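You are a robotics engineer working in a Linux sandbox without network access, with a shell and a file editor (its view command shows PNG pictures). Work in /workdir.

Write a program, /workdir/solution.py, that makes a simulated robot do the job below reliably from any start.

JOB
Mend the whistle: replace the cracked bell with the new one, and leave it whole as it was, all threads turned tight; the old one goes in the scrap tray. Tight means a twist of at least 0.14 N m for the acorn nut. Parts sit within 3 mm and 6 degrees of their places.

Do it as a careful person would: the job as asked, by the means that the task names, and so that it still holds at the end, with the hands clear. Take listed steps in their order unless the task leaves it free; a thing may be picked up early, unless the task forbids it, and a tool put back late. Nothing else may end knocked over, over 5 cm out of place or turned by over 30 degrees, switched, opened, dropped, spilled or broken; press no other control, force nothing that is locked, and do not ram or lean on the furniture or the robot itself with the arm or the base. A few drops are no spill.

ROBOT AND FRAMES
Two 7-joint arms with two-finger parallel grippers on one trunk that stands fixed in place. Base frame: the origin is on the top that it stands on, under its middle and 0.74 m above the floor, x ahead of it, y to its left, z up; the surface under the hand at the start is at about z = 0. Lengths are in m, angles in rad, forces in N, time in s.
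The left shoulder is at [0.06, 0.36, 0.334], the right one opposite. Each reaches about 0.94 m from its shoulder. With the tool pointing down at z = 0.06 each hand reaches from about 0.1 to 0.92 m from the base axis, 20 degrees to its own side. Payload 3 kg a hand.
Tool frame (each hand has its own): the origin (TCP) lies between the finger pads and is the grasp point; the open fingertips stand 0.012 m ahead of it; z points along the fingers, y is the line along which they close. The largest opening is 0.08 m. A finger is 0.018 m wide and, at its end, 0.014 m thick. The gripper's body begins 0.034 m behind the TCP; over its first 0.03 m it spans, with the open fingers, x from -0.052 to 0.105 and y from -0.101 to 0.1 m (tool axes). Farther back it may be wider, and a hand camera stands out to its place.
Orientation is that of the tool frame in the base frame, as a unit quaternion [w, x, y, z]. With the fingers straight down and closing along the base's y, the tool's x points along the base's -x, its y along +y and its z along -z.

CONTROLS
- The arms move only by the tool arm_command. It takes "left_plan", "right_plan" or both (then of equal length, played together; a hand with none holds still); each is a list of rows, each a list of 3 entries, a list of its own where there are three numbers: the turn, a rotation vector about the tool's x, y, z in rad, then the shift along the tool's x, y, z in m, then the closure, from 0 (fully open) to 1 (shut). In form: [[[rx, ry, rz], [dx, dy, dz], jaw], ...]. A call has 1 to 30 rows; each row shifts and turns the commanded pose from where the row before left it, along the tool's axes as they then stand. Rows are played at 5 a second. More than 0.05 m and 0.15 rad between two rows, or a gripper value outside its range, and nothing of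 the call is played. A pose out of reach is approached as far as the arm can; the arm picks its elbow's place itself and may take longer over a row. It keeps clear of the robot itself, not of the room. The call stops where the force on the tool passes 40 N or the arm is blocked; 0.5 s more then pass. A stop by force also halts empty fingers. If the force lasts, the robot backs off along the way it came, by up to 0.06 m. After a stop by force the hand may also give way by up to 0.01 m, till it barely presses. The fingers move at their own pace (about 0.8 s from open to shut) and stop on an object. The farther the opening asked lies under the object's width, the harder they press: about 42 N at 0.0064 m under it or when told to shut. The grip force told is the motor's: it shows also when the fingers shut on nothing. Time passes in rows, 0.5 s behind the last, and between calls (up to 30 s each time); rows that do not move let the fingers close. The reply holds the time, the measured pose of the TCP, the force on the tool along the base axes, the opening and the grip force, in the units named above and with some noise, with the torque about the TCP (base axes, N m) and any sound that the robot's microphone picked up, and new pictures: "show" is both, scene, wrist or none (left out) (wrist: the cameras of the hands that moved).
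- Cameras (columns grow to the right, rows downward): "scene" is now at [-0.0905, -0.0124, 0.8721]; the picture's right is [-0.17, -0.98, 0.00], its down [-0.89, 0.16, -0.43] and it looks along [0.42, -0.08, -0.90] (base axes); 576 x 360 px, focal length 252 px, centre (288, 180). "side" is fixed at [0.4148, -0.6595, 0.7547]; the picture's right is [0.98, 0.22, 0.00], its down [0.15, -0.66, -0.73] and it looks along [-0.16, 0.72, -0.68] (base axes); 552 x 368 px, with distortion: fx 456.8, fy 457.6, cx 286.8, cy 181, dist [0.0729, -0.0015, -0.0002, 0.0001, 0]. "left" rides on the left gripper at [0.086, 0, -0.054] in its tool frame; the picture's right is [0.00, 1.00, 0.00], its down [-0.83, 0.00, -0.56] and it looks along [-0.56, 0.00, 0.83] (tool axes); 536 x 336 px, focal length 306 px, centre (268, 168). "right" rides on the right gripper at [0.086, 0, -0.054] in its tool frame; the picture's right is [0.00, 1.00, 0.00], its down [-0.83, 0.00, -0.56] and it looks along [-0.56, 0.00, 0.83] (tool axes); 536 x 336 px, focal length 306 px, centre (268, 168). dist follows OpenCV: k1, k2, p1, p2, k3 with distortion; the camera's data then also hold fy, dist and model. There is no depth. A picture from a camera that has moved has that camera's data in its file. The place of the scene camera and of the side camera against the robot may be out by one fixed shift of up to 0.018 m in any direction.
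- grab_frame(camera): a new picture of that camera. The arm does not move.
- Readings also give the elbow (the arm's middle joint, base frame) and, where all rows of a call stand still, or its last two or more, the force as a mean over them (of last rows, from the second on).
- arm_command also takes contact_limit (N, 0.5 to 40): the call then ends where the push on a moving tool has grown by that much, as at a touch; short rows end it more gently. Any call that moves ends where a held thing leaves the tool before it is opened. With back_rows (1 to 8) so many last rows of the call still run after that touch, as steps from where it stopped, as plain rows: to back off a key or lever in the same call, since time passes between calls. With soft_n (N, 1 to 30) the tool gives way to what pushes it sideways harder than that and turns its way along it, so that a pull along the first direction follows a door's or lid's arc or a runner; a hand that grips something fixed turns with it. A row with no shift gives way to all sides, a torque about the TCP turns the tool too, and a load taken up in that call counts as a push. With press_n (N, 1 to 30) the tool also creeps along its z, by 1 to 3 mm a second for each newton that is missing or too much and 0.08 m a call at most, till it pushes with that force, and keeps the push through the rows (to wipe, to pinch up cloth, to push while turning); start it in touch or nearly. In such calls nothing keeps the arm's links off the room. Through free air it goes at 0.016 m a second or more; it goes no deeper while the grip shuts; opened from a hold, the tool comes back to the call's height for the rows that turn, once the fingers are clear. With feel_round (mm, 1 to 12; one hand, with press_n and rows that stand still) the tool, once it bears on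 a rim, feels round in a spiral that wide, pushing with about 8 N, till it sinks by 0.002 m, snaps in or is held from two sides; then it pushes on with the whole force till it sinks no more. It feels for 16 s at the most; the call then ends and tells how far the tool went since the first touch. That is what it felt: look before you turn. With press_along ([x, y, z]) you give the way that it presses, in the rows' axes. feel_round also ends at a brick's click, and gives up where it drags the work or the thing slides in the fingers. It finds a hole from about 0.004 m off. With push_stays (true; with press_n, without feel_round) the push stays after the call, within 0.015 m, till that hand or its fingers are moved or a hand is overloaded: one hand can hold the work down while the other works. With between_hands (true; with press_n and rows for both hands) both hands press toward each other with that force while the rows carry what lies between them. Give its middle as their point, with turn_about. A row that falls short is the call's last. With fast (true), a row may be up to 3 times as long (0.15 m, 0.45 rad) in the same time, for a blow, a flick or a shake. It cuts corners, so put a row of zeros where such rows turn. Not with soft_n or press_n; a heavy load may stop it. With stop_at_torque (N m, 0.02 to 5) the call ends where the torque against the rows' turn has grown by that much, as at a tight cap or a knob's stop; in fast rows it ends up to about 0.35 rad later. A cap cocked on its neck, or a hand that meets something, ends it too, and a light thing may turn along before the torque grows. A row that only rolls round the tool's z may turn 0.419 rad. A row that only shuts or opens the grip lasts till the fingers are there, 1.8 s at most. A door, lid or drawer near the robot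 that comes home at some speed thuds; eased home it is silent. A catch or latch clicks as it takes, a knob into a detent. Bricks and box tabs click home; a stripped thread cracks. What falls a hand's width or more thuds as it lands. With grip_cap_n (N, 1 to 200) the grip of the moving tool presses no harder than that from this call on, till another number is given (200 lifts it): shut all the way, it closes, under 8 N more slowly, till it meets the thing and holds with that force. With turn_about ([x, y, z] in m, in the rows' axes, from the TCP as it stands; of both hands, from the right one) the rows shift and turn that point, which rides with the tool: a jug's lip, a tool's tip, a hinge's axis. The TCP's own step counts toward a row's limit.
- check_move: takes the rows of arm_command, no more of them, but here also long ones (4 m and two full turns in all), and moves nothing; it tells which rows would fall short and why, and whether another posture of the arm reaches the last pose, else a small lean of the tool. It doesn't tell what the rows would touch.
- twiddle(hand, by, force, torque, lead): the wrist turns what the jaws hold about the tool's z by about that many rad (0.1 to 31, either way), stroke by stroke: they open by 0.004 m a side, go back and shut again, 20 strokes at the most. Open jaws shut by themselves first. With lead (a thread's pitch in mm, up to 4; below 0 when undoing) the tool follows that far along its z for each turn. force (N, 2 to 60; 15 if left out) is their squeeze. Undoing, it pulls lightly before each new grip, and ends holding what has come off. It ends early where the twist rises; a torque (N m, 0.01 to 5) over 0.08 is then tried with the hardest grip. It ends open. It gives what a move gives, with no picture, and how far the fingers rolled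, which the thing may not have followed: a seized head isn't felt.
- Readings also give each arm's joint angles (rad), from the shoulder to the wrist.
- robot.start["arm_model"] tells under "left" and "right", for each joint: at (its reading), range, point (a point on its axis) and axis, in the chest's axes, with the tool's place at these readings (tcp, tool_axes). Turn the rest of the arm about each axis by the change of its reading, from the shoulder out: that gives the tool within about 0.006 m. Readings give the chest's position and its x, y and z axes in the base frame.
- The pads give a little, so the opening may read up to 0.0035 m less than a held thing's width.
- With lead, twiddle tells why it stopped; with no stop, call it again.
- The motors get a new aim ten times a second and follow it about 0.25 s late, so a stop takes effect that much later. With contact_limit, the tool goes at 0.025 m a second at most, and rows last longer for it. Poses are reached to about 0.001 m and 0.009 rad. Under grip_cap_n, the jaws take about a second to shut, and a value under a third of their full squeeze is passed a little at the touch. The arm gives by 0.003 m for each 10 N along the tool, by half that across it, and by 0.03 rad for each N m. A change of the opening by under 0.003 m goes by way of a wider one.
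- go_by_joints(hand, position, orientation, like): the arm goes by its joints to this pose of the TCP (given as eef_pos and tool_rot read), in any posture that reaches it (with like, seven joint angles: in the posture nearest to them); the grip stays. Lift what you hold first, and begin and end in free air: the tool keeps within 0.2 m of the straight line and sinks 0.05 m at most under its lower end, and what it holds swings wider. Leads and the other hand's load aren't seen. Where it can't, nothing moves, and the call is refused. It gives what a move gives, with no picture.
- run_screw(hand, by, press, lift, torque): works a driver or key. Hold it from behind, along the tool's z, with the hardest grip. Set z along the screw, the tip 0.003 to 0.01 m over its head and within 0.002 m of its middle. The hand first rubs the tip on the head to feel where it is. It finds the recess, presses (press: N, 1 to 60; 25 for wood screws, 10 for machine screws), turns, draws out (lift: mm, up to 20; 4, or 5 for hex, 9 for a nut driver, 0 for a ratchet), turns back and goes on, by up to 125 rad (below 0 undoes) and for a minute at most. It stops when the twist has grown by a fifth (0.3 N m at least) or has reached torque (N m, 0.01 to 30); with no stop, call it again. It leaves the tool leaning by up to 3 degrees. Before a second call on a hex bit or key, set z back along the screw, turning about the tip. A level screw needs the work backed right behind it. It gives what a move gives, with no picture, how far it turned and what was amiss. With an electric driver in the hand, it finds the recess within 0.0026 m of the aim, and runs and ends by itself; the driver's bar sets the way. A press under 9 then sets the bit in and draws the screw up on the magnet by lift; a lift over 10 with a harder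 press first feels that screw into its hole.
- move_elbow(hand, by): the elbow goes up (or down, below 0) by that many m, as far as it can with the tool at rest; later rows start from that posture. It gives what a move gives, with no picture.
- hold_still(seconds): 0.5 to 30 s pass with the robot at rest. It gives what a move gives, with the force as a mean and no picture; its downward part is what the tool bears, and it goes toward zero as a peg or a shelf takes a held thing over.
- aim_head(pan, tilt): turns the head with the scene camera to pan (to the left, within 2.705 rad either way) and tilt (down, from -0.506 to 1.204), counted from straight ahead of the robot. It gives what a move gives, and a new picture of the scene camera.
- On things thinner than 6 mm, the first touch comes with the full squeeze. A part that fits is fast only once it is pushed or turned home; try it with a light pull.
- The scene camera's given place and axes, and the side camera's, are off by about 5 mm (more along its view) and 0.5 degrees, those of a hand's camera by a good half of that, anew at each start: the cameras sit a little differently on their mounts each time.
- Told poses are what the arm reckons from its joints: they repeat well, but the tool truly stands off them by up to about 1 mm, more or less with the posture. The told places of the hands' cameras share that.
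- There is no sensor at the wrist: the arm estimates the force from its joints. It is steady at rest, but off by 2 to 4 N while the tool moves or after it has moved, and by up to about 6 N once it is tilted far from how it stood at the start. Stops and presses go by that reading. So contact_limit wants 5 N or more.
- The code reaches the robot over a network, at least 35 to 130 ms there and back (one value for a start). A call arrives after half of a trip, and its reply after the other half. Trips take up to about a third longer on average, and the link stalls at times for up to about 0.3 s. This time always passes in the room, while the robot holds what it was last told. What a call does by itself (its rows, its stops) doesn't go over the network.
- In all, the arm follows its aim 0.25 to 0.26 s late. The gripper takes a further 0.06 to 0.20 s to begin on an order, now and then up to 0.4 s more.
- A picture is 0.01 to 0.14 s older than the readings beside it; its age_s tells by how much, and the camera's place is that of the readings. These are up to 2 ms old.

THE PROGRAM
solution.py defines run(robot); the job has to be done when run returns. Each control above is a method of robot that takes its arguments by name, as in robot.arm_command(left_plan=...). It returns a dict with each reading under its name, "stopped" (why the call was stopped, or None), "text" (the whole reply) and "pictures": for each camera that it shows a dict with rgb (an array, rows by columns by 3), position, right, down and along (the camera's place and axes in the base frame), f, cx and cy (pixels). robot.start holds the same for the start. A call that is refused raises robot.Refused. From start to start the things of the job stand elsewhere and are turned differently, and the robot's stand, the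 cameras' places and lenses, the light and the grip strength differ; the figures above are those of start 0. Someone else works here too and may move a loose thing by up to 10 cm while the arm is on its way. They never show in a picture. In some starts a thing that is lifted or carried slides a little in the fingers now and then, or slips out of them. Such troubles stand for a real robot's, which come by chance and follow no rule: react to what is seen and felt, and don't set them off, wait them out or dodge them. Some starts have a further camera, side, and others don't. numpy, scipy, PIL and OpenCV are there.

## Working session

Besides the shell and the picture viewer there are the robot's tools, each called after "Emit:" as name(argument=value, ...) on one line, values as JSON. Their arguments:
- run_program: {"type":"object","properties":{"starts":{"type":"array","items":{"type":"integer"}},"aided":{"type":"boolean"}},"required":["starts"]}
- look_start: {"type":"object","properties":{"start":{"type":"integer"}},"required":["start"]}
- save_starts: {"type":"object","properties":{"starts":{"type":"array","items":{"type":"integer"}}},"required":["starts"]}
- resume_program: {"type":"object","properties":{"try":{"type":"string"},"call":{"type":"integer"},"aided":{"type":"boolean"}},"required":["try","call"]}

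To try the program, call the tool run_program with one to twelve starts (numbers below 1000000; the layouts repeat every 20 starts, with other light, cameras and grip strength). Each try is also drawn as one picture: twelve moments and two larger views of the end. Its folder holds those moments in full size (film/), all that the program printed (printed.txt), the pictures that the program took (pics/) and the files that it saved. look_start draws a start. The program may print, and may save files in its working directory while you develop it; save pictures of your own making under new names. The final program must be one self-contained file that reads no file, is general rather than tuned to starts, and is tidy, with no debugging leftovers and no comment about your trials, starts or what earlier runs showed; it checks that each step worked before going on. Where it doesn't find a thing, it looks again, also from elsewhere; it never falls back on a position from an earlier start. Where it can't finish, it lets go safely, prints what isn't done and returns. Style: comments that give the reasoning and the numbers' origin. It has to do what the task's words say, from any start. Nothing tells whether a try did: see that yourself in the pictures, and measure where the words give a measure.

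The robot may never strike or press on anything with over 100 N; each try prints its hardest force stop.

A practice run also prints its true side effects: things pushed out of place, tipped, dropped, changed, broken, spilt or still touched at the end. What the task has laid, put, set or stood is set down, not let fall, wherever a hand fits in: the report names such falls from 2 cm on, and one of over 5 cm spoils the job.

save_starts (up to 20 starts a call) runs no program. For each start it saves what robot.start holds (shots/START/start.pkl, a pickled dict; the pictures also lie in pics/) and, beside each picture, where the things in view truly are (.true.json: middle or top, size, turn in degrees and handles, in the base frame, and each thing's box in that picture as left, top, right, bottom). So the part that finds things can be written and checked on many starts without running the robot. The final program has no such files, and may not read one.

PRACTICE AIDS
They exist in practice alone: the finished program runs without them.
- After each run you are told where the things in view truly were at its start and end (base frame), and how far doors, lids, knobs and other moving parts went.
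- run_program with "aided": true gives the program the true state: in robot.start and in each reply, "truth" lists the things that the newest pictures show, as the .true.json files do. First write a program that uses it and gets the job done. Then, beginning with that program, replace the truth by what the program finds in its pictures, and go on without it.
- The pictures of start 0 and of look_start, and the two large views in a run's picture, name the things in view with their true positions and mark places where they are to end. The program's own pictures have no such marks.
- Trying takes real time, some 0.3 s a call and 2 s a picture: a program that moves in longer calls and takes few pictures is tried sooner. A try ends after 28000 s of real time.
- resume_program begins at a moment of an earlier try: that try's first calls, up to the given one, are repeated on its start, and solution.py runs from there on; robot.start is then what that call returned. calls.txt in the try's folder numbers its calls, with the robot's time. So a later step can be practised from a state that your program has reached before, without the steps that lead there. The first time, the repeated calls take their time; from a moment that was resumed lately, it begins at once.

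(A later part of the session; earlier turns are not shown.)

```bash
        self.stack = [other for other in self.stack if other is not part]
        self.see_whistle(view)
        part.pose = self.see_on_stem(view, part)
        if part.pose is None:
            part.lose(self.whistle.pos)
        elif self.is_seated(part):
            self.stack.append(part)
        return part.pose is not None

    def see_loose(self, views, part, poses, half=0.012):
        """The best fit of a part near any of these poses: (pose, quality)."""
        view, others, floor, middle = views[-1], self.scenery(part), self.floor(), part.middle(poses[0])
        shifts = level_shifts(half, 1.5 * np.linalg.norm(view.eye - middle) / view.focal[0])  # 1.5 px
        shifts = floor.under(middle + shifts) - floor.under(middle)
        scans = sorted((best_scan(view, part.model, [pose], shifts, others) for pose in poses), key=first, reverse=True)
        fits = [fit(views, part.model, pose, STANDING if tilt(pose.rot) < 0.1 else FREE, others, reaches=(6, 4, 3, 2, 2))
                for _, pose in scans[:8] + [scan for scan in scans[8:] if tilt(scan[1].rot) < 0.1]]
        # A free fit gains a little by its freedom alone.
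        return max(fits, key=lambda found: found[1] + 0.05 * (tilt(found[0].rot) < 0.01))

    def sightings(self, view, part):
        """The few places in a picture that look most like the part, lying in any way."""
        floor, others, rots = self.floor(), self.scenery(part), attitudes(part.rests, 0.4)
        spots, scores = [], []
        for tile in self.board.pos + grid(np.arange(-0.32, 0.17, 0.08), span(0.56, 0.08), [0.0]):
            near = floor.under(tile + level_shifts(0.04, 0.002))
            near = near[view.shows(near + UP * 0.005, others) & (near[:, 2] < BODY.height)]
            if len(near):
                spot = near[len(near) // 2]
                spots.append(near)
                scores.append(np.max([view.scan(part.model, part.resting(spot, rot), near - spot) for rot in rots], 0))
        spots, scores, found = np.vstack(spots), np.hstack(scores), []
        for _ in range(10):
            spot = spots[scores.argmax()]
            scores[apart(spots, spot) < 0.015] = -1
            pose, quality = self.see_loose([view], part, [part.resting(spot, rot) for rot in rots], 0.004)
            found.append((quality, part.middle(pose)))
        return [middle for quality, middle in sorted(found, key=first, reverse=True)[:3] if quality > SEEN - 0.1]

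    def inspect(self, part, place):
        """Look closely from two sides whether the part is there, and how it lies."""
        self.use(place)
        hand, views = self.hand, []
        hand.open()
        inward = unit((self.board.pos - place) * [1, 1, 0] + 1e-9)
        for wanted in hand.middle + np.array([-0.9, 0.9]):
            options = [Option(5 * height + abs(yaw) + 20 * aside,
                              Pose(np.r_[(place + aside * inward)[:2], height], facing(wanted + yaw)), 0.066)
                       for height in (0.13, 0.17, TRAVEL) for yaw in span(0.8, 0.4) for aside in (0, 0.03, 0.06)]
            hand.travel(*self.plan(part, options).tool)
            views.append(hand.look())
        spot = self.floor().under(place)
        leans = [*part.rests, *np.arange(0.35, part.rests[-1] + 0.4, 0.35)]  # it may lean on an edge
        pose, quality = self.see_loose(views, part, [part.resting(spot, rot) for rot in attitudes(leans, 0.25)], 0.008)
        if quality > SEEN + 0.05:
            part.pose = pose
        return part.pose is not None

    def find(self, part):
        """Look for a lost part: on the stem, then from high up."""
        self.use(self.whistle.pos)
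        if part.last_seen is not None and apart(part.last_seen, self.whistle.pos) < 0.06 and self.check_stem(part):
            return
        tried = []
        for view in self.lookouts():
            for place in self.sightings(view, part):
                if all(apart(place, other) > 0.015 for other in tried):
                    tried.append(place)
                    with suppress(NoWay):
                        if self.inspect(part, place):
                            return
        part.last_seen = self.whistle.pos
        raise Trouble(f'the {part.name} was not found')

    def see_load(self, view):
        """Measure whether the held part has slid or swung between the pads.

        From one picture a shift along the line of sight is hard to tell, so the
        part is taken to slide along the fingers and swing about the pads only.
        """
        hand, part = self.hand, self.hand.load
        model, (pos, rot) = [(part.shape, -part.waist)], hand.load_pose
        waist = Pose(pos + rot[:, 2] * part.waist, rot)
        pose, quality = fit([view], model, waist, (0, 0.001, 0, 0, 0, 0), reaches=(2, 2))
        swung = [Pose(waist.pos, turn(hand.pose.rot[:, 1] * angle) @ rot) for angle in span(0.6, 0.06)]
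        slides = np.outer(span(0.014, 0.0004), hand.pose.rot[:, 2])
        moved, better = locate(view, model, swung, slides, (0, 0.001, 0.003, 0.02, 0.1, 0))
        if better > quality + 0.1:
            pose, quality = moved, better
        if quality > SEEN - 0.1:
            hand.load_pose = Pose(pose.pos - pose.rot[:, 2] * part.waist, pose.rot)

    def see_resting_load(self, view, height):
        """Measure the held part while its foot is at a known height, which settles its depth."""
        hand, part = self.hand, self.hand.load
        pos, rot = hand.load_pose
        shifts = grid(span(0.004, 0.0004), span(0.0012, 0.0004), [0.0]) @ rot.T
        pose, quality = locate(view, part.model, [Pose(np.r_[pos[:2], height], rot)], shifts, STANDING)
        if quality > SEEN:
            hand.load_pose = pose

    # ---- planning

    def use(self, *places):
        """Work with the hand that suits these places; an arm cannot fold up near its own base."""
        def cost(hand):
            reaches = apart(hand.shoulder, np.array(places))
            awkward = np.sum(np.maximum(0, 0.31 - reaches) + np.maximum(0, reaches - 0.72))
            failed = sum(other is hand and min(apart(pose.pos, place) for place in places) < 0.05
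                         for other, pose in self.failures)
            return 30 * min(awkward, 0.05) + 0.5 * failed + 0.2 * hand.side + 0.4 * (hand is not self.hand)

        hand = min(self.hands, key=cost)
        if hand is not self.hand:
            for other in self.hands:
                if other is not hand:
                    other.park()
            self.hand = hand
        if hand.mount is None and self.whistle:
            self.calibrate()

    def rank(self, part, options):
        """The options at which the hand is clear of everything, the roomiest and cheapest first.

        What is clear on a height map can be reached straight from above.
        """
        terrain, ranked = self.obstacles(part), []
        for option in options:
            cost, (pos, rot) = option.cost, option.tool
            points = placed(hand_points(round(option.width, 3)), option.tool)
            lift = max(0, np.max(terrain.height(points) + 0.001 - points[:, 2]))
            if lift < 0.0035:  # so much higher the pads still bear, and a part set down does not fall
                points[:, 2] += lift
                cost += 100 * lift + 20 * max(0, 0.31 - apart(self.hand.shoulder, pos))
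                cost += sum(price * np.any(points[:, 2] < terrain.height(points, margin))
                            for margin, price in ((0.002, 1.5), (0.008, 0.6), (0.02, 0.3)))
                cost += sum(hand is self.hand and apart(tool.pos, pos) < 0.03 and between(tool.rot, rot) < 0.5
                            for hand, tool in self.failures)
                ranked.append(option._replace(cost=cost, tool=Pose(pos + UP * lift, rot)))
        return sorted(ranked, key=first)

    def plan(self, part, options):
        """The best option that the arm reaches."""
        hand, refused = self.hand, []
        for option in self.rank(part, options):
            pos, rot = option.tool
            if len(refused) < 80 and not any(apart(pos, p) < 0.03 and between(rot, r) < 0.15 for p, r in refused):
                way = [Pose(np.r_[pos[:2], max(TRAVEL, pos[2])], r) for r in (facing(hand.middle), rot)]
                if hand.reaches(way[between(hand.aim.rot, rot) <= 2:] + [option.tool]):
                    self.attempt = (hand, option.tool)
                    return option
                refused.append(option.tool)
        self.attempt = (hand, options[0].tool)
        raise NoWay(f'the {hand.name} hand has no way to handle the {part.name} there')

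    def grasps(self, part):
        """Ways to close on a loose part. The more the tool is in line with it, the better."""
        hand, (pos, rot), height = self.hand, part.pose, part.shape.height
        axis, along = rot[:, 2], min(part.grip, height - 0.004)
        point = pos + axis * (along if axis[2] > -0.7 else height - along)
        if abs(axis[2]) > 0.7:
            ways = [(0, hand.middle + yaw, point) for yaw in span(2.0, 0.2)]
        else:  # lying: across it, or if there is no room for that, end to end
            heading = np.arctan2(axis[1], axis[0])
            ways = [(0, heading + k * np.pi, point) for k in (-1, 0, 1)]
            if height > 0.015:
                ways += [(3, heading + k * np.pi, part.middle()) for k in (-1.5, -0.5, 0.5, 1.5)]
        lowest, options = self.floor().height(part.middle()) + 0.013, []
        for cost, yaw, point in ways:
            for lean in span(0.9, 0.1) if abs(yaw - hand.middle) < 2.1 else ():
                tool = Pose(np.r_[point[:2], max(point[2], lowest)], facing(yaw, lean))
                back = -tool.rot[:, 2]
                if part.shape.reach(back @ rot) + back @ (pos - tool.pos) < 0.031:  # clear of the palm
                    askew = np.arccos(np.clip(back @ axis, -1, 1))
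                    price = 0.2 * abs(yaw - hand.middle / 2) + 0.1 * abs(lean) + 2 * askew + 0.8 * (askew > 0.05)
                    options.append(Option(cost + price, tool, part.width(tool.rot[:, 1])))
        return options

    def placing(self, spot, yaw, lean=0.0):
        """The tool pose that rests the held part on a spot, upright or leaning by so much."""
        hold = self.hand.hold
        rot = righting(facing(yaw) @ hold.rot[:, 2], lean) @ facing(yaw)
        return Pose(self.hand.load.resting(spot, rot @ hold.rot).pos - rot @ hold.pos, rot)

    def places(self, part):
        """Where a part can be put away, as (cost, spot): the cracked bell in the tray, others on the board."""
        terrain, room = self.obstacles(part), max(part.shape.radius, part.shape.height / 2) + 0.006
        if part is self.old and self.hand.holds_straight:
            spots = placed(level_shifts(0.030, 0.010) + UP * (TRAY_FLOOR - TRAY_RIM), self.tray)
            costs = 20 * apart(spots, self.tray.pos)
        else:
            spots = placed(grid(span(0.075, 0.015), span(0.21, 0.015), [0.0]), self.board)
            costs = 2 * apart(spots, self.whistle.pos) + 10 * np.maximum(0, BOARD.beyond(self.board, spots) + room + 0.025)
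            costs += sum(0.4 * (terrain.height(spots, room + more) > BOARD_TOP + 0.002) for more in (0.015, 0.03, 0.045))
        free = terrain.height(spots, room) < spots[:, 2] + 0.002
        return sorted(zip(costs[free], spots[free]), key=first)[:40]

    # ---- handling

    def close_on(self, part, force=HOLD):
        """Shut the fingers and check by their opening that the part is between them."""
        hand = self.hand
        hand.shut(force)
        if not -0.006 < hand.opening - part.width(hand.pose.rot[:, 1]) < 0.003:
            part.lose(part.middle())
            raise Trouble(f'the fingers did not close on the {part.name}')

    def take(self, part, force=HOLD):
        """Grip the part between the open fingers, and note how it sits in them."""
        hand = self.hand
        self.close_on(part, force)
        # The pads centre the part and square it to their faces.
        pos, rot = hand.pose
        axis = part.pose.rot[:, 2] @ rot
        axis = unit(axis * ([1, 0, 1] if abs(axis[1]) < 0.7 else [0, 1, 0]))
        middle = (part.middle() - pos) @ rot * [1, 0, 1]
        hand.load, hand.hold = part, Pose(middle - axis * part.shape.height / 2, DOWN @ righting(DOWN @ axis).T)
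        if part.upright:
            self.see_resting_load(hand.look(), part.pose.pos[2])

    def comes_free(self):
        """Pull on the held part a mm at a time, and give up well before the whistle (12 N) lifts."""
        hand = self.hand
        start, height = hand.aim.pos, hand.pose.pos[2]
        for k in range(1, 7):
            hand.move(start + UP * 0.001 * k)
            if hand.reading[hand.name + '_force'][2] < -6:
                break
        else:
            if hand.pose.pos[2] > height + 0.004:
                return True
        hand.move(start)
        return False

    def reach_round(self, part):
        """Bring the open fingers down round a part that is on the stem, in line with it."""
        hand = self.hand
        if not self.check_stem(part):
            raise Trouble(f'the {part.name} is not on the stem')
        pos, rot = part.pose
        tool = Pose(pos + rot[:, 2] * part.grip, righting(rot[:, 2]).T @ DOWN)
        self.attempt = (hand, tool)
        hand.open(2 * part.shape.radius + 0.02)
        hand.go(tool.pos + rot[:, 2] * (OVER_STEM - tool.pos[2]), tool.rot)
        hand.go(tool.pos, contact_limit=TOUCH + 2)
        hand.settle(tool.pos)

    def pick_from_stem(self, part):
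        hand = self.hand
        self.reach_round(part)
        self.tight = False
        if part is self.nut and part.upright:
            self.unscrew()
        else:
            self.take(part)
            if not self.comes_free():
                raise Trouble(f'the {part.name} sticks on the stem')
        self.stack = [other for other in self.stack if other is not part]
        pos, rot = hand.load_pose
        clear = self.whistle.pos[2] + BODY.height + 0.01 - (pos[2] - part.shape.reach(-rot[2]))
        hand.go(hand.aim.pos + UP * max(clear, 0), step=0.005, contact_limit=TOUCH + 3)

    def pick_loose(self, part):
        """Close in on a part, and measure it anew at each stop in case it has been moved."""
        hand, views = self.hand, []

        def measure():
            views.append(hand.look())
            pose, quality = self.see_loose(views[-1:] if part.upright else views, part, [part.pose])
            if quality < SEEN - 0.05:
                part.pose, part.last_seen = None, part.middle()
                raise Trouble(f'the {part.name} is not where it was')
            part.pose = pose

        hand.open()
        yaw = rotvec(self.plan(part, self.grasps(part)).tool.rot @ DOWN)[2]
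        hand.travel(np.r_[part.middle()[:2], TRAVEL], facing(yaw))
        measure()
        _, tool, width, _ = self.plan(part, self.grasps(part))
        offset = tool.pos - part.middle() * [1, 1, 0]
        hand.open(width + GAP)
        hand.travel(np.r_[tool.pos[:2], self.floor().height(tool.pos) + part.width(UP) + 0.035], tool.rot)
        measure()
        grip = offset + part.middle() * [1, 1, 0]
        hand.go(np.r_[grip[:2], hand.aim.pos[2]])
        hand.go(grip + UP * 0.001, step=0.01, contact_limit=TOUCH + 1)
        measure()
        hand.settle(offset + part.middle() * [1, 1, 0])
        self.take(part)
        hand.go(hand.aim.pos + UP * 0.03, step=0.01)

    def pick(self, part, goal):
        """Take a part from wherever it is, with a hand that also reaches the goal if one does."""
        self.use(part.middle(), part.middle(), goal)
        if self.on_stem(part):
            self.pick_from_stem(part)
        else:
            self.pick_loose(part)

    def has_followed(self, part):
        """Whether a part that was just let go has gone along with one of the fingers."""
        view, sideways = self.hand.look(), self.hand.pose.rot[:, 1]
        pose, quality = locate(view, part.model, [part.pose], np.outer(span(0.0045, 0.0003), sideways), FREE)
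        followed = quality > SEEN and abs((pose.pos - part.pose.pos) @ sideways) > 0.0017
        if followed:
            part.pose = pose
        return followed

    def let_go(self):
        """Open by stages and draw the fingers slowly up past the part.

        A part can cling to a pad. A push of 7 mm down, about 20 N, wipes it off.
        """
        hand, part = self.hand, self.hand.load
        part.pose, held, here = hand.load_pose, hand.opening, hand.aim.pos
        for gap in (0.006, 0.012, 0.018):
            hand.open(held + gap)
            if not self.has_followed(part):
                break
            hand.move(here - UP * 0.007)
            hand.move(here)
        hand.open(held + max(GAP, gap + 0.004))
        hand.go(here + UP * 0.025, step=0.005)

    def lower(self, depth):
        """Go down until something is met; true if that was within 5 mm of the depth expected."""
        hand, goal = self.hand, self.hand.aim.pos - UP * depth
        for _ in range(3):  # the force reading can stop a move in free air
            hand.move(goal - UP * 0.005, step=0.002, contact_limit=TOUCH)
            if hand.pose.pos[2] < goal[2] + 0.005:
                return True
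        return False

    def set_down(self):
        """Put the held part away, as upright as the hand can lean; let go only once it is down."""
        hand, part = self.hand, self.hand.load
        # Up to 0.6 a part rights itself: its foot's rim is then still beyond its centre of mass.
        leans = [0.0] if hand.holds_straight else [0, 0.15, 0.3, 0.4, 0.5, 0.6, np.pi / 2, *part.rests[1:]]
        options = [Option(cost + 0.2 * abs(yaw - hand.middle / 2) + 3 * lean, self.placing(spot, yaw, lean),
                          hand.opening, (spot, yaw, lean))
                   for cost, spot in self.places(part) for yaw in hand.middle + span(2.0, 0.4) for lean in leans]
        if not options:
            raise Trouble(f'there is no room for the {part.name}')
        _, tool, _, (spot, yaw, lean) = self.plan(part, options)
        hand.travel(np.r_[tool.pos[:2], TRAVEL], tool.rot)
        if TRAY.beyond(self.tray, spot) < 0:
            self.tray = self.see_frame(hand.look(), TRAY, self.tray.pos, (0.006, 0.006),
                                       [rotvec(self.board.rot.T @ self.tray.rot)[2]], self.loose())
            if self.tray is None:
                raise Trouble('the scrap tray is not where it was')
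        hand.go(tool.pos + UP * 0.03, contact_limit=TOUCH + 3)
        self.see_load(hand.look())
        # It may have swung in the fingers: stand it straight, unless the hand leans already.
        rot = self.placing(spot, yaw, lean).rot if tilt(tool.rot @ DOWN) < 0.2 else tool.rot
        pos = part.resting(spot, rot @ hand.hold.rot).pos - rot @ hand.hold.pos
        hand.go(pos + UP * 0.012, rot)
        if not self.lower(0.012):
            raise Trouble(f'the {part.name} did not come down on its place')
        self.let_go()
        hand.go(np.r_[hand.aim.pos[:2], spot[2] + part.shape.height + 0.05])
        poses = [part.resting(spot, EYE), *([part.pose] if lean > 1 else [])]
        pose, quality = self.see_loose([hand.look()], part, poses, 0.02)
        if quality < SEEN + 0.1 * (lean > 0):
            part.lose(spot)
            raise Trouble(f'the {part.name} does not stand where it was put')
        part.pose, part.astray = pose, False

    # ---- the stem and the nut

    def thread_on(self, part):
        """Lower the held part over the stem. The hole is a fraction of a mm wider than the stem."""
        hand, is_nut = self.hand, part is self.nut
        yaw = hand.middle + STROKE / 2 if is_nut else 0.0
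        height = BOARD_TOP + BODY.height + 0.012
        self.attempt = (hand, self.placing(self.over_stem(height), yaw))
        hand.travel(*self.attempt[1])
        for nudge in np.array([[0, 0], [0, 0], [1, 0], [-1, 0], [0, 1], [0, -1], [2, 0], [-2, 0]]) * 0.0008:
            view = hand.look()
            self.see_load(view)
            self.see_whistle(view)
            tool = self.placing(self.over_stem(height) + facing(yaw)[:, :2] @ nudge, yaw)
            hand.settle(*tool)
            seat = BOARD_TOP + part.seat
            for _ in range(3):
                hand.move(tool.pos - UP * (height - seat + 0.003), step=0.003, contact_limit=TOUCH)
                foot = hand.load_pose.pos[2] - BOARD_TOP
                if abs(foot - part.perch) < 0.003 or foot < part.seat + 0.002:
                    break
            if self.catch_thread() if is_nut else foot < part.perch - 0.005:
                return
            if not is_nut:
                self.see_resting_load(hand.look(), BOARD_TOP + part.perch)
            height = BOARD_TOP + part.perch + 0.005
            hand.go(hand.aim.pos + UP * 0.005)
            hand.go(*self.placing(self.over_stem(height), yaw))
        raise Trouble(f'the {part.name} does not go onto the stem')

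    def catch_thread(self):
        """Turn the nut, pressed lightly on the stem's tip; true once a pull shows that it holds."""
        hand = self.hand
        hand.move(hand.aim.pos - UP * 0.001)
        hand.screw(self.whistle.pos, STROKE, LEAD)
        return not self.comes_free()

    def see_nut(self):
        """Measure the whistle and the nut's height, with the open fingers round the nut."""
        view = self.hand.look()
        self.see_whistle(view, self.nut)
        start = Pose(self.over_stem(self.nut.pose.pos[2]), turn(UP * self.hand.yaw))
        pose, quality = locate(view, self.nut.model, [start], np.outer(span(0.0015, 0.0003), UP), RISING)
        if quality < SEEN - 0.1:
            self.nut.lose(start.pos)
            raise Trouble('the acorn nut is not on its thread')
        self.nut.pose = Pose(pose.pos, EYE)
        return self.rise(self.nut)

    def wind_back(self, offset):
        """Open round the nut, swing to so far from the wrist's middle, and return the nut's rise."""
        hand, yaw = self.hand, self.hand.middle + offset
        hand.open(2 * NUT.radius + 0.012)
        hand.screw(hand.aim.pos, hand.yaw - yaw, step=0.4)
        hand.go(self.over_stem(self.nut.pose.pos[2] + self.nut.grip), facing(yaw))
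        rise = self.see_nut()
        # Each stroke shoves the loose whistle a little, so the grip leans toward where it stood.
        back = (self.home - self.whistle.pos) * [1, 1, 0]
        back *= min(1, 0.0006 / max(np.linalg.norm(back), 1e-9))
        hand.settle(self.nut.pose.pos + UP * self.nut.grip + back, facing(yaw))
        return rise

    def unscrew(self):
        """Undo the nut stroke by stroke, following its thread; ends with it in the fingers."""
        hand, nut = self.hand, self.nut
        for _ in range(26):  # twice the strokes that the thread is long
            rise = self.wind_back(-STROKE / 2)
            self.take(nut, HARDEST)
            if rise < nut.perch - nut.seat - PITCH:
                hand.screw(hand.aim.pos, -0.2, step=0.05)  # slowly while it breaks loose
                hand.screw(hand.aim.pos, 0.2 - STROKE, -LEAD)
            else:
                # Turned on past its thread's end it takes the whistle along, so try a pull often.
                for _ in range(6):
                    if self.comes_free():
                        return
                    hand.screw(hand.aim.pos, -STROKE / 6, -LEAD / 6)
            nut.pose = Pose(nut.pose.pos + UP * LEAD, EYE)
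        raise Trouble('the acorn nut does not come off')

    def tighten(self):
        """Run the nut down and pull it tight, with the fingers as a slipping clutch.

        The arm's torque reading strays by 0.1 N m, too much to stop on. But the pads
        slip on the knurl at about 0.012 N m for each N of grip, so the grip sets the twist.
        """
        hand, nut = self.hand, self.nut
        seated, rises = 0, []
        # The picture tells the height to about a stroke's worth, hence three strokes more.
        while seated < 3:
            rise = self.wind_back(STROKE / 2)
            rises.append(rise)
            seated = seated + 1 if rise < LEAD else 0
            stalled = not seated and len(rises) > 3 and rises[-4] - rise < LEAD
            if len(rises) > 30:
                raise Trouble('the acorn nut does not go down to its seat')
            self.close_on(nut, HOLD if stalled else RUN_DOWN)
            sink = np.clip(rise, 0, LEAD)
            hand.screw(hand.aim.pos, STROKE, sink)
            nut.pose = Pose(nut.pose.pos - UP * sink, EYE)
        for _ in range(3):
            self.wind_back(0.3)
            self.close_on(nut, PULL_TIGHT)
            squeeze = hand.reading[hand.name + '_finger_force']
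            if squeeze > HOLD:  # with grip to spare, press the whistle down so that it does not turn along
                hand.move(hand.aim.pos - UP * 0.0015)
            hand.screw(hand.aim.pos, 0.5, step=0.05)
        if squeeze * 0.012 < 0.14 or self.wind_back(0.0) > LEAD:
            raise Trouble('the acorn nut is not tight on its seat')
        self.tight = True
        hand.go(self.over_stem(OVER_STEM), step=0.01)

    # ---- the steps

    def put_away(self, part):
        self.pick(part, self.tray.pos if part is self.old else self.whistle.pos)
        self.set_down()

    def put_on(self, part):
        try:
            self.pick(part, self.whistle.pos)
        except NoWay:
            part.astray = True
            raise
        if not self.hand.holds_straight:
            self.set_down()  # where it can be taken again in line with its axis
            return
        self.thread_on(part)
        if part is self.nut:
            part.pose = self.hand.load_pose
            self.stack.append(part)
            self.tighten()
        else:
            self.let_go()
            if not self.check_stem(part) or part not in self.stack:
                raise Trouble(f'the {part.name} does not sit on its seat')

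    def is_stray(self, part):
        """Whether a loose part needs putting away."""
        if part is self.old:  # if it has fallen into the tray, it is stood there properly if there is room
            return not self.in_tray(part) or part.astray and self.rank(part, self.grasps(part))
        beside = apart(part.middle(), self.whistle.pos) < 0.075
        return not part.upright or self.in_tray(part) or part.astray and beside

    def look_over(self):
        """A last look at the stack and into the tray: true if all is as it should be."""
        self.use(self.whistle.pos)
        if not self.check_stem(self.nut) or self.rise(self.nut) > 0.001:
            self.tight = False
            raise Trouble('the acorn nut is not on its seat')
        view = next(filter(self.see_table, self.lookouts()), None)
        if view is None or self.see_loose([view], self.old, [self.old.pose])[1] < SEEN - 0.1:
            self.old.pose = None
            return False
        return self.in_tray(self.old)

    def work(self):
        """Do the next thing that the state of the job calls for; true when it is done."""
        lost = [part for part in self.parts if part.pose is None]
        if self.whistle is None or self.tray is None:
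            self.survey()
        elif self.hand.load:
            self.set_down()
        elif lost:
            self.find(lost[0])
        else:
            on_stem = sorted(filter(self.on_stem, self.parts), key=lambda part: part.middle()[2])
            strays = [part for part in self.parts if part not in on_stem and self.is_stray(part)]
            # A part that lies too near the whistle for the hand waits till the stem is bare.
            free = [part for part in strays if not on_stem or self.rank(part, self.grasps(part))]
            if free:
                self.put_away(free[0])
            elif strays or not on_stem == self.stack == self.mended[:len(on_stem)]:
                self.put_away(on_stem[-1])
            elif self.stack != self.mended:
                self.put_on(self.mended[len(on_stem)])
            elif not self.tight:
                self.use(self.whistle.pos)
                self.reach_round(self.nut)
                self.tighten()
            else:
                return self.look_over()
        return False

    def withdraw(self):
        """Get the hand over everything. It keeps its load, unless that is fast on the stem."""
        hand = self.hand
        hand.aim = hand.pose
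        if hand.load and not self.comes_free():
            hand.load.lose(hand.pose.pos)
            hand.load = None
        if hand.load is None:
            hand.open(min(0.08, max(hand.opening + GAP, 0.04)))
            self.robot.hold_still(seconds=3)  # what fell comes to rest
        hand.move(np.r_[hand.aim.pos[:2], max(hand.aim.pos[2], TRAVEL)], step=0.01)
        hand.aim = hand.pose

    def recover(self, again):
        if self.attempt:
            self.failures.append(self.attempt)
        self.withdraw()
        if again:  # begin afresh from an easy posture
            self.hand.travel(self.hand.gate, DOWN)

    def finish(self):
        """Leave the hand empty and clear of the work."""
        hand = self.hand
        with suppress(Trouble, self.robot.Refused):
            if hand.load:
                self.withdraw()
            if hand.load:
                self.set_down()
        with suppress(Trouble, self.robot.Refused):
            if hand.load:  # no place was found for it: stand it on whatever is below
                self.lower(hand.aim.pos[2] - 0.015)
                self.let_go()
        with suppress(Trouble, self.robot.Refused):
            self.withdraw()
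            hand.travel(hand.gate, DOWN)

    def undone(self):
        scrapped = self.tray and self.old.pose and self.in_tray(self.old)
        return (['the cracked bell is not in the scrap tray'] * (not scrapped)
                + [f'the {part.name} is not fitted' for k, part in enumerate(self.mended)
                   if self.stack[:k + 1] != self.mended[:k + 1]]
                + ['the acorn nut is not tightened'] * (not self.tight))


def run(robot):
    job, troubles, done = Job(robot), 0, False
    for _ in range(45):  # the job has 9 steps; the rest is for what goes wrong
        try:
            if troubles:
                job.recover(again=troubles > 1)
            job.attempt = None
            done, troubles = job.work(), 0
        except (Trouble, robot.Refused) as trouble:
            print(f'Trouble: {trouble}.')
            troubles += 1
        if done or troubles > 6:
            break
    job.finish()
    print('The whistle is mended.' if done else f'Not done: {"; ".join(job.undone()) or "the last check"}.')
E
python3 - <<'E'
def rep(f,a,b):
    s=open(f).read();assert s.count(a)==1,(s.count(a),a);open(f,'w').write(s.replace(a,b))
A,B='src/a_vision.py','src/b_hand.py'
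rep(A,"from functools import lru_cache\n","from contextlib import suppress\nfrom functools import lru_cache\nfrom operator import itemgetter\n")
rep(A,"Pose = namedtuple('Pose', 'pos rot')\n","Pose = namedtuple('Pose', 'pos rot')\n# A pose that the hand might take round something of that width, and what it is meant for.\nOption = namedtuple('Option', 'cost tool width purpose', defaults=[None])\nfirst = itemgetter(0)\n")
rep(A,"key=lambda found: found[0])","key=first)")
rep(A,"        first = np.maximum(nearest - size, 0.0003)\n        steps = first[:, None] + np.outer(np.maximum(nearest + size - first, 0)","        start = np.maximum(nearest - size, 0.0003)\n        steps = start[:, None] + np.outer(np.maximum(nearest + size - start, 0)")
rep(B,"        for first in range(0, len(poses), 30):\n            piece = poses[first:first + 30]","        for k in range(0, len(poses), 30):\n            piece = poses[k:k + 30]")
rep(B,'''class Hand:
''','''class NoWay(Trouble):
    """No pose of the hand for a step is both clear and within reach."""


class Hand:
''')
rep(B,'''    def rows(self, poses):''','''    @property
    def holds_straight(self):
        """Whether the held part stands in line with the fingers, as it must to go on the stem."""
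        return tilt(DOWN @ self.hold.rot) < 0.25

    def rows(self, poses):''')
rep(B,"        return rotvec(self.aim.rot @ DOWN)[2]","        return yaw_of(self.aim.rot)")
rep(A,'''def tilt(rot):''','''def yaw_of(rot):
    """How far the tool is turned about the vertical, by the line along which its fingers close."""
    return np.arctan2(-rot[0, 1], rot[1, 1])


def tilt(rot):''')
rep('src/c_job.py',"yaw = rotvec(self.plan(part, self.grasps(part)).tool.rot @ DOWN)[2]","yaw = yaw_of(self.plan(part, self.grasps(part)).tool.rot)")
s=open('dev/probe.py').read()
s=s.replace("id(TRAY):'scrap tray'}","id(TRAY):'scrap tray',id(LEAFLET):'leaflet'}")
s=s.replace("'unscrew','recover','let_go')","'unscrew','recover','let_go','inspect','has_followed','look_over','put_on','put_away','finish')")
s=s.replace("if name in('comes_free','catch_thread')","if name in('comes_free','catch_thread','inspect','has_followed')")
s=s.replace("_screw=Hand.screw","""_plan=Job.plan
def plan(s,part,options):
    o=_plan(s,part,options);_p('  plan',sys._getframe(1).f_code.co_name,'cost %.1f'%o.cost,o.tool.pos*1e3,'yaw %.0f lean %.0f'%(np.degrees(yaw_of(o.tool.rot)),np.degrees(np.arcsin(-o.tool.rot[2,0]))),o.purpose[2] if o.purpose else '');return o
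Job.plan=plan
_sl=Job.see_loose
def see_loose(s,views,part,poses,*a):
    _Q[0]=1;r=_sl(s,views,part,poses,*a);_Q[0]=0;c=part.middle(r[0]);t=_T.get(part.name)
    _p('   fit #%d'%(len(_V)-1),sys._getframe(1).f_code.co_name,part.name,'q %.2f'%r[1],c*1e3,'err %s tilt %.0f/%s'%((c-t['centre'])*1e3,np.degrees(tilt(r[0].rot)),t['tilt']) if t else '')
    _V[-1]['state']=dict(part=part.name,stack=[p.name for p in s.stack],lever=s.lever,**{k:getattr(s,k) and tuple(getattr(s,k)) for k in('whistle','board','tray','leaflet')},parts={p.name:p.pose and tuple(p.pose) for p in s.parts});return r
Job.see_loose=see_loose
_screw=Hand.screw""")
s=s.replace("_R=[None]","_R=[None];_Q=[0]").replace("r=_fit(views,model,pose,slack,*a,**k);f=","r=_fit(views,model,pose,slack,*a,**k)\n    if _Q[0]: return r\n    f=")
open('dev/probe.py','w').write(s)
E
./mk.sh dev/probe.py; wc -l final.py; awk 'length>120' final.py
```

```text
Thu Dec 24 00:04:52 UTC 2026
1436 final.py
        fits = [fit(views, part.model, pose, STANDING if tilt(pose.rot) < 0.1 else FREE, others, reaches=(6, 4, 3, 2, 2))
            costs = 2 * apart(spots, self.whistle.pos) + 10 * np.maximum(0, BOARD.beyond(self.board, spots) + room + 0.025)
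            costs += sum(0.4 * (terrain.height(spots, room + more) > BOARD_TOP + 0.002) for more in (0.015, 0.03, 0.045))
```

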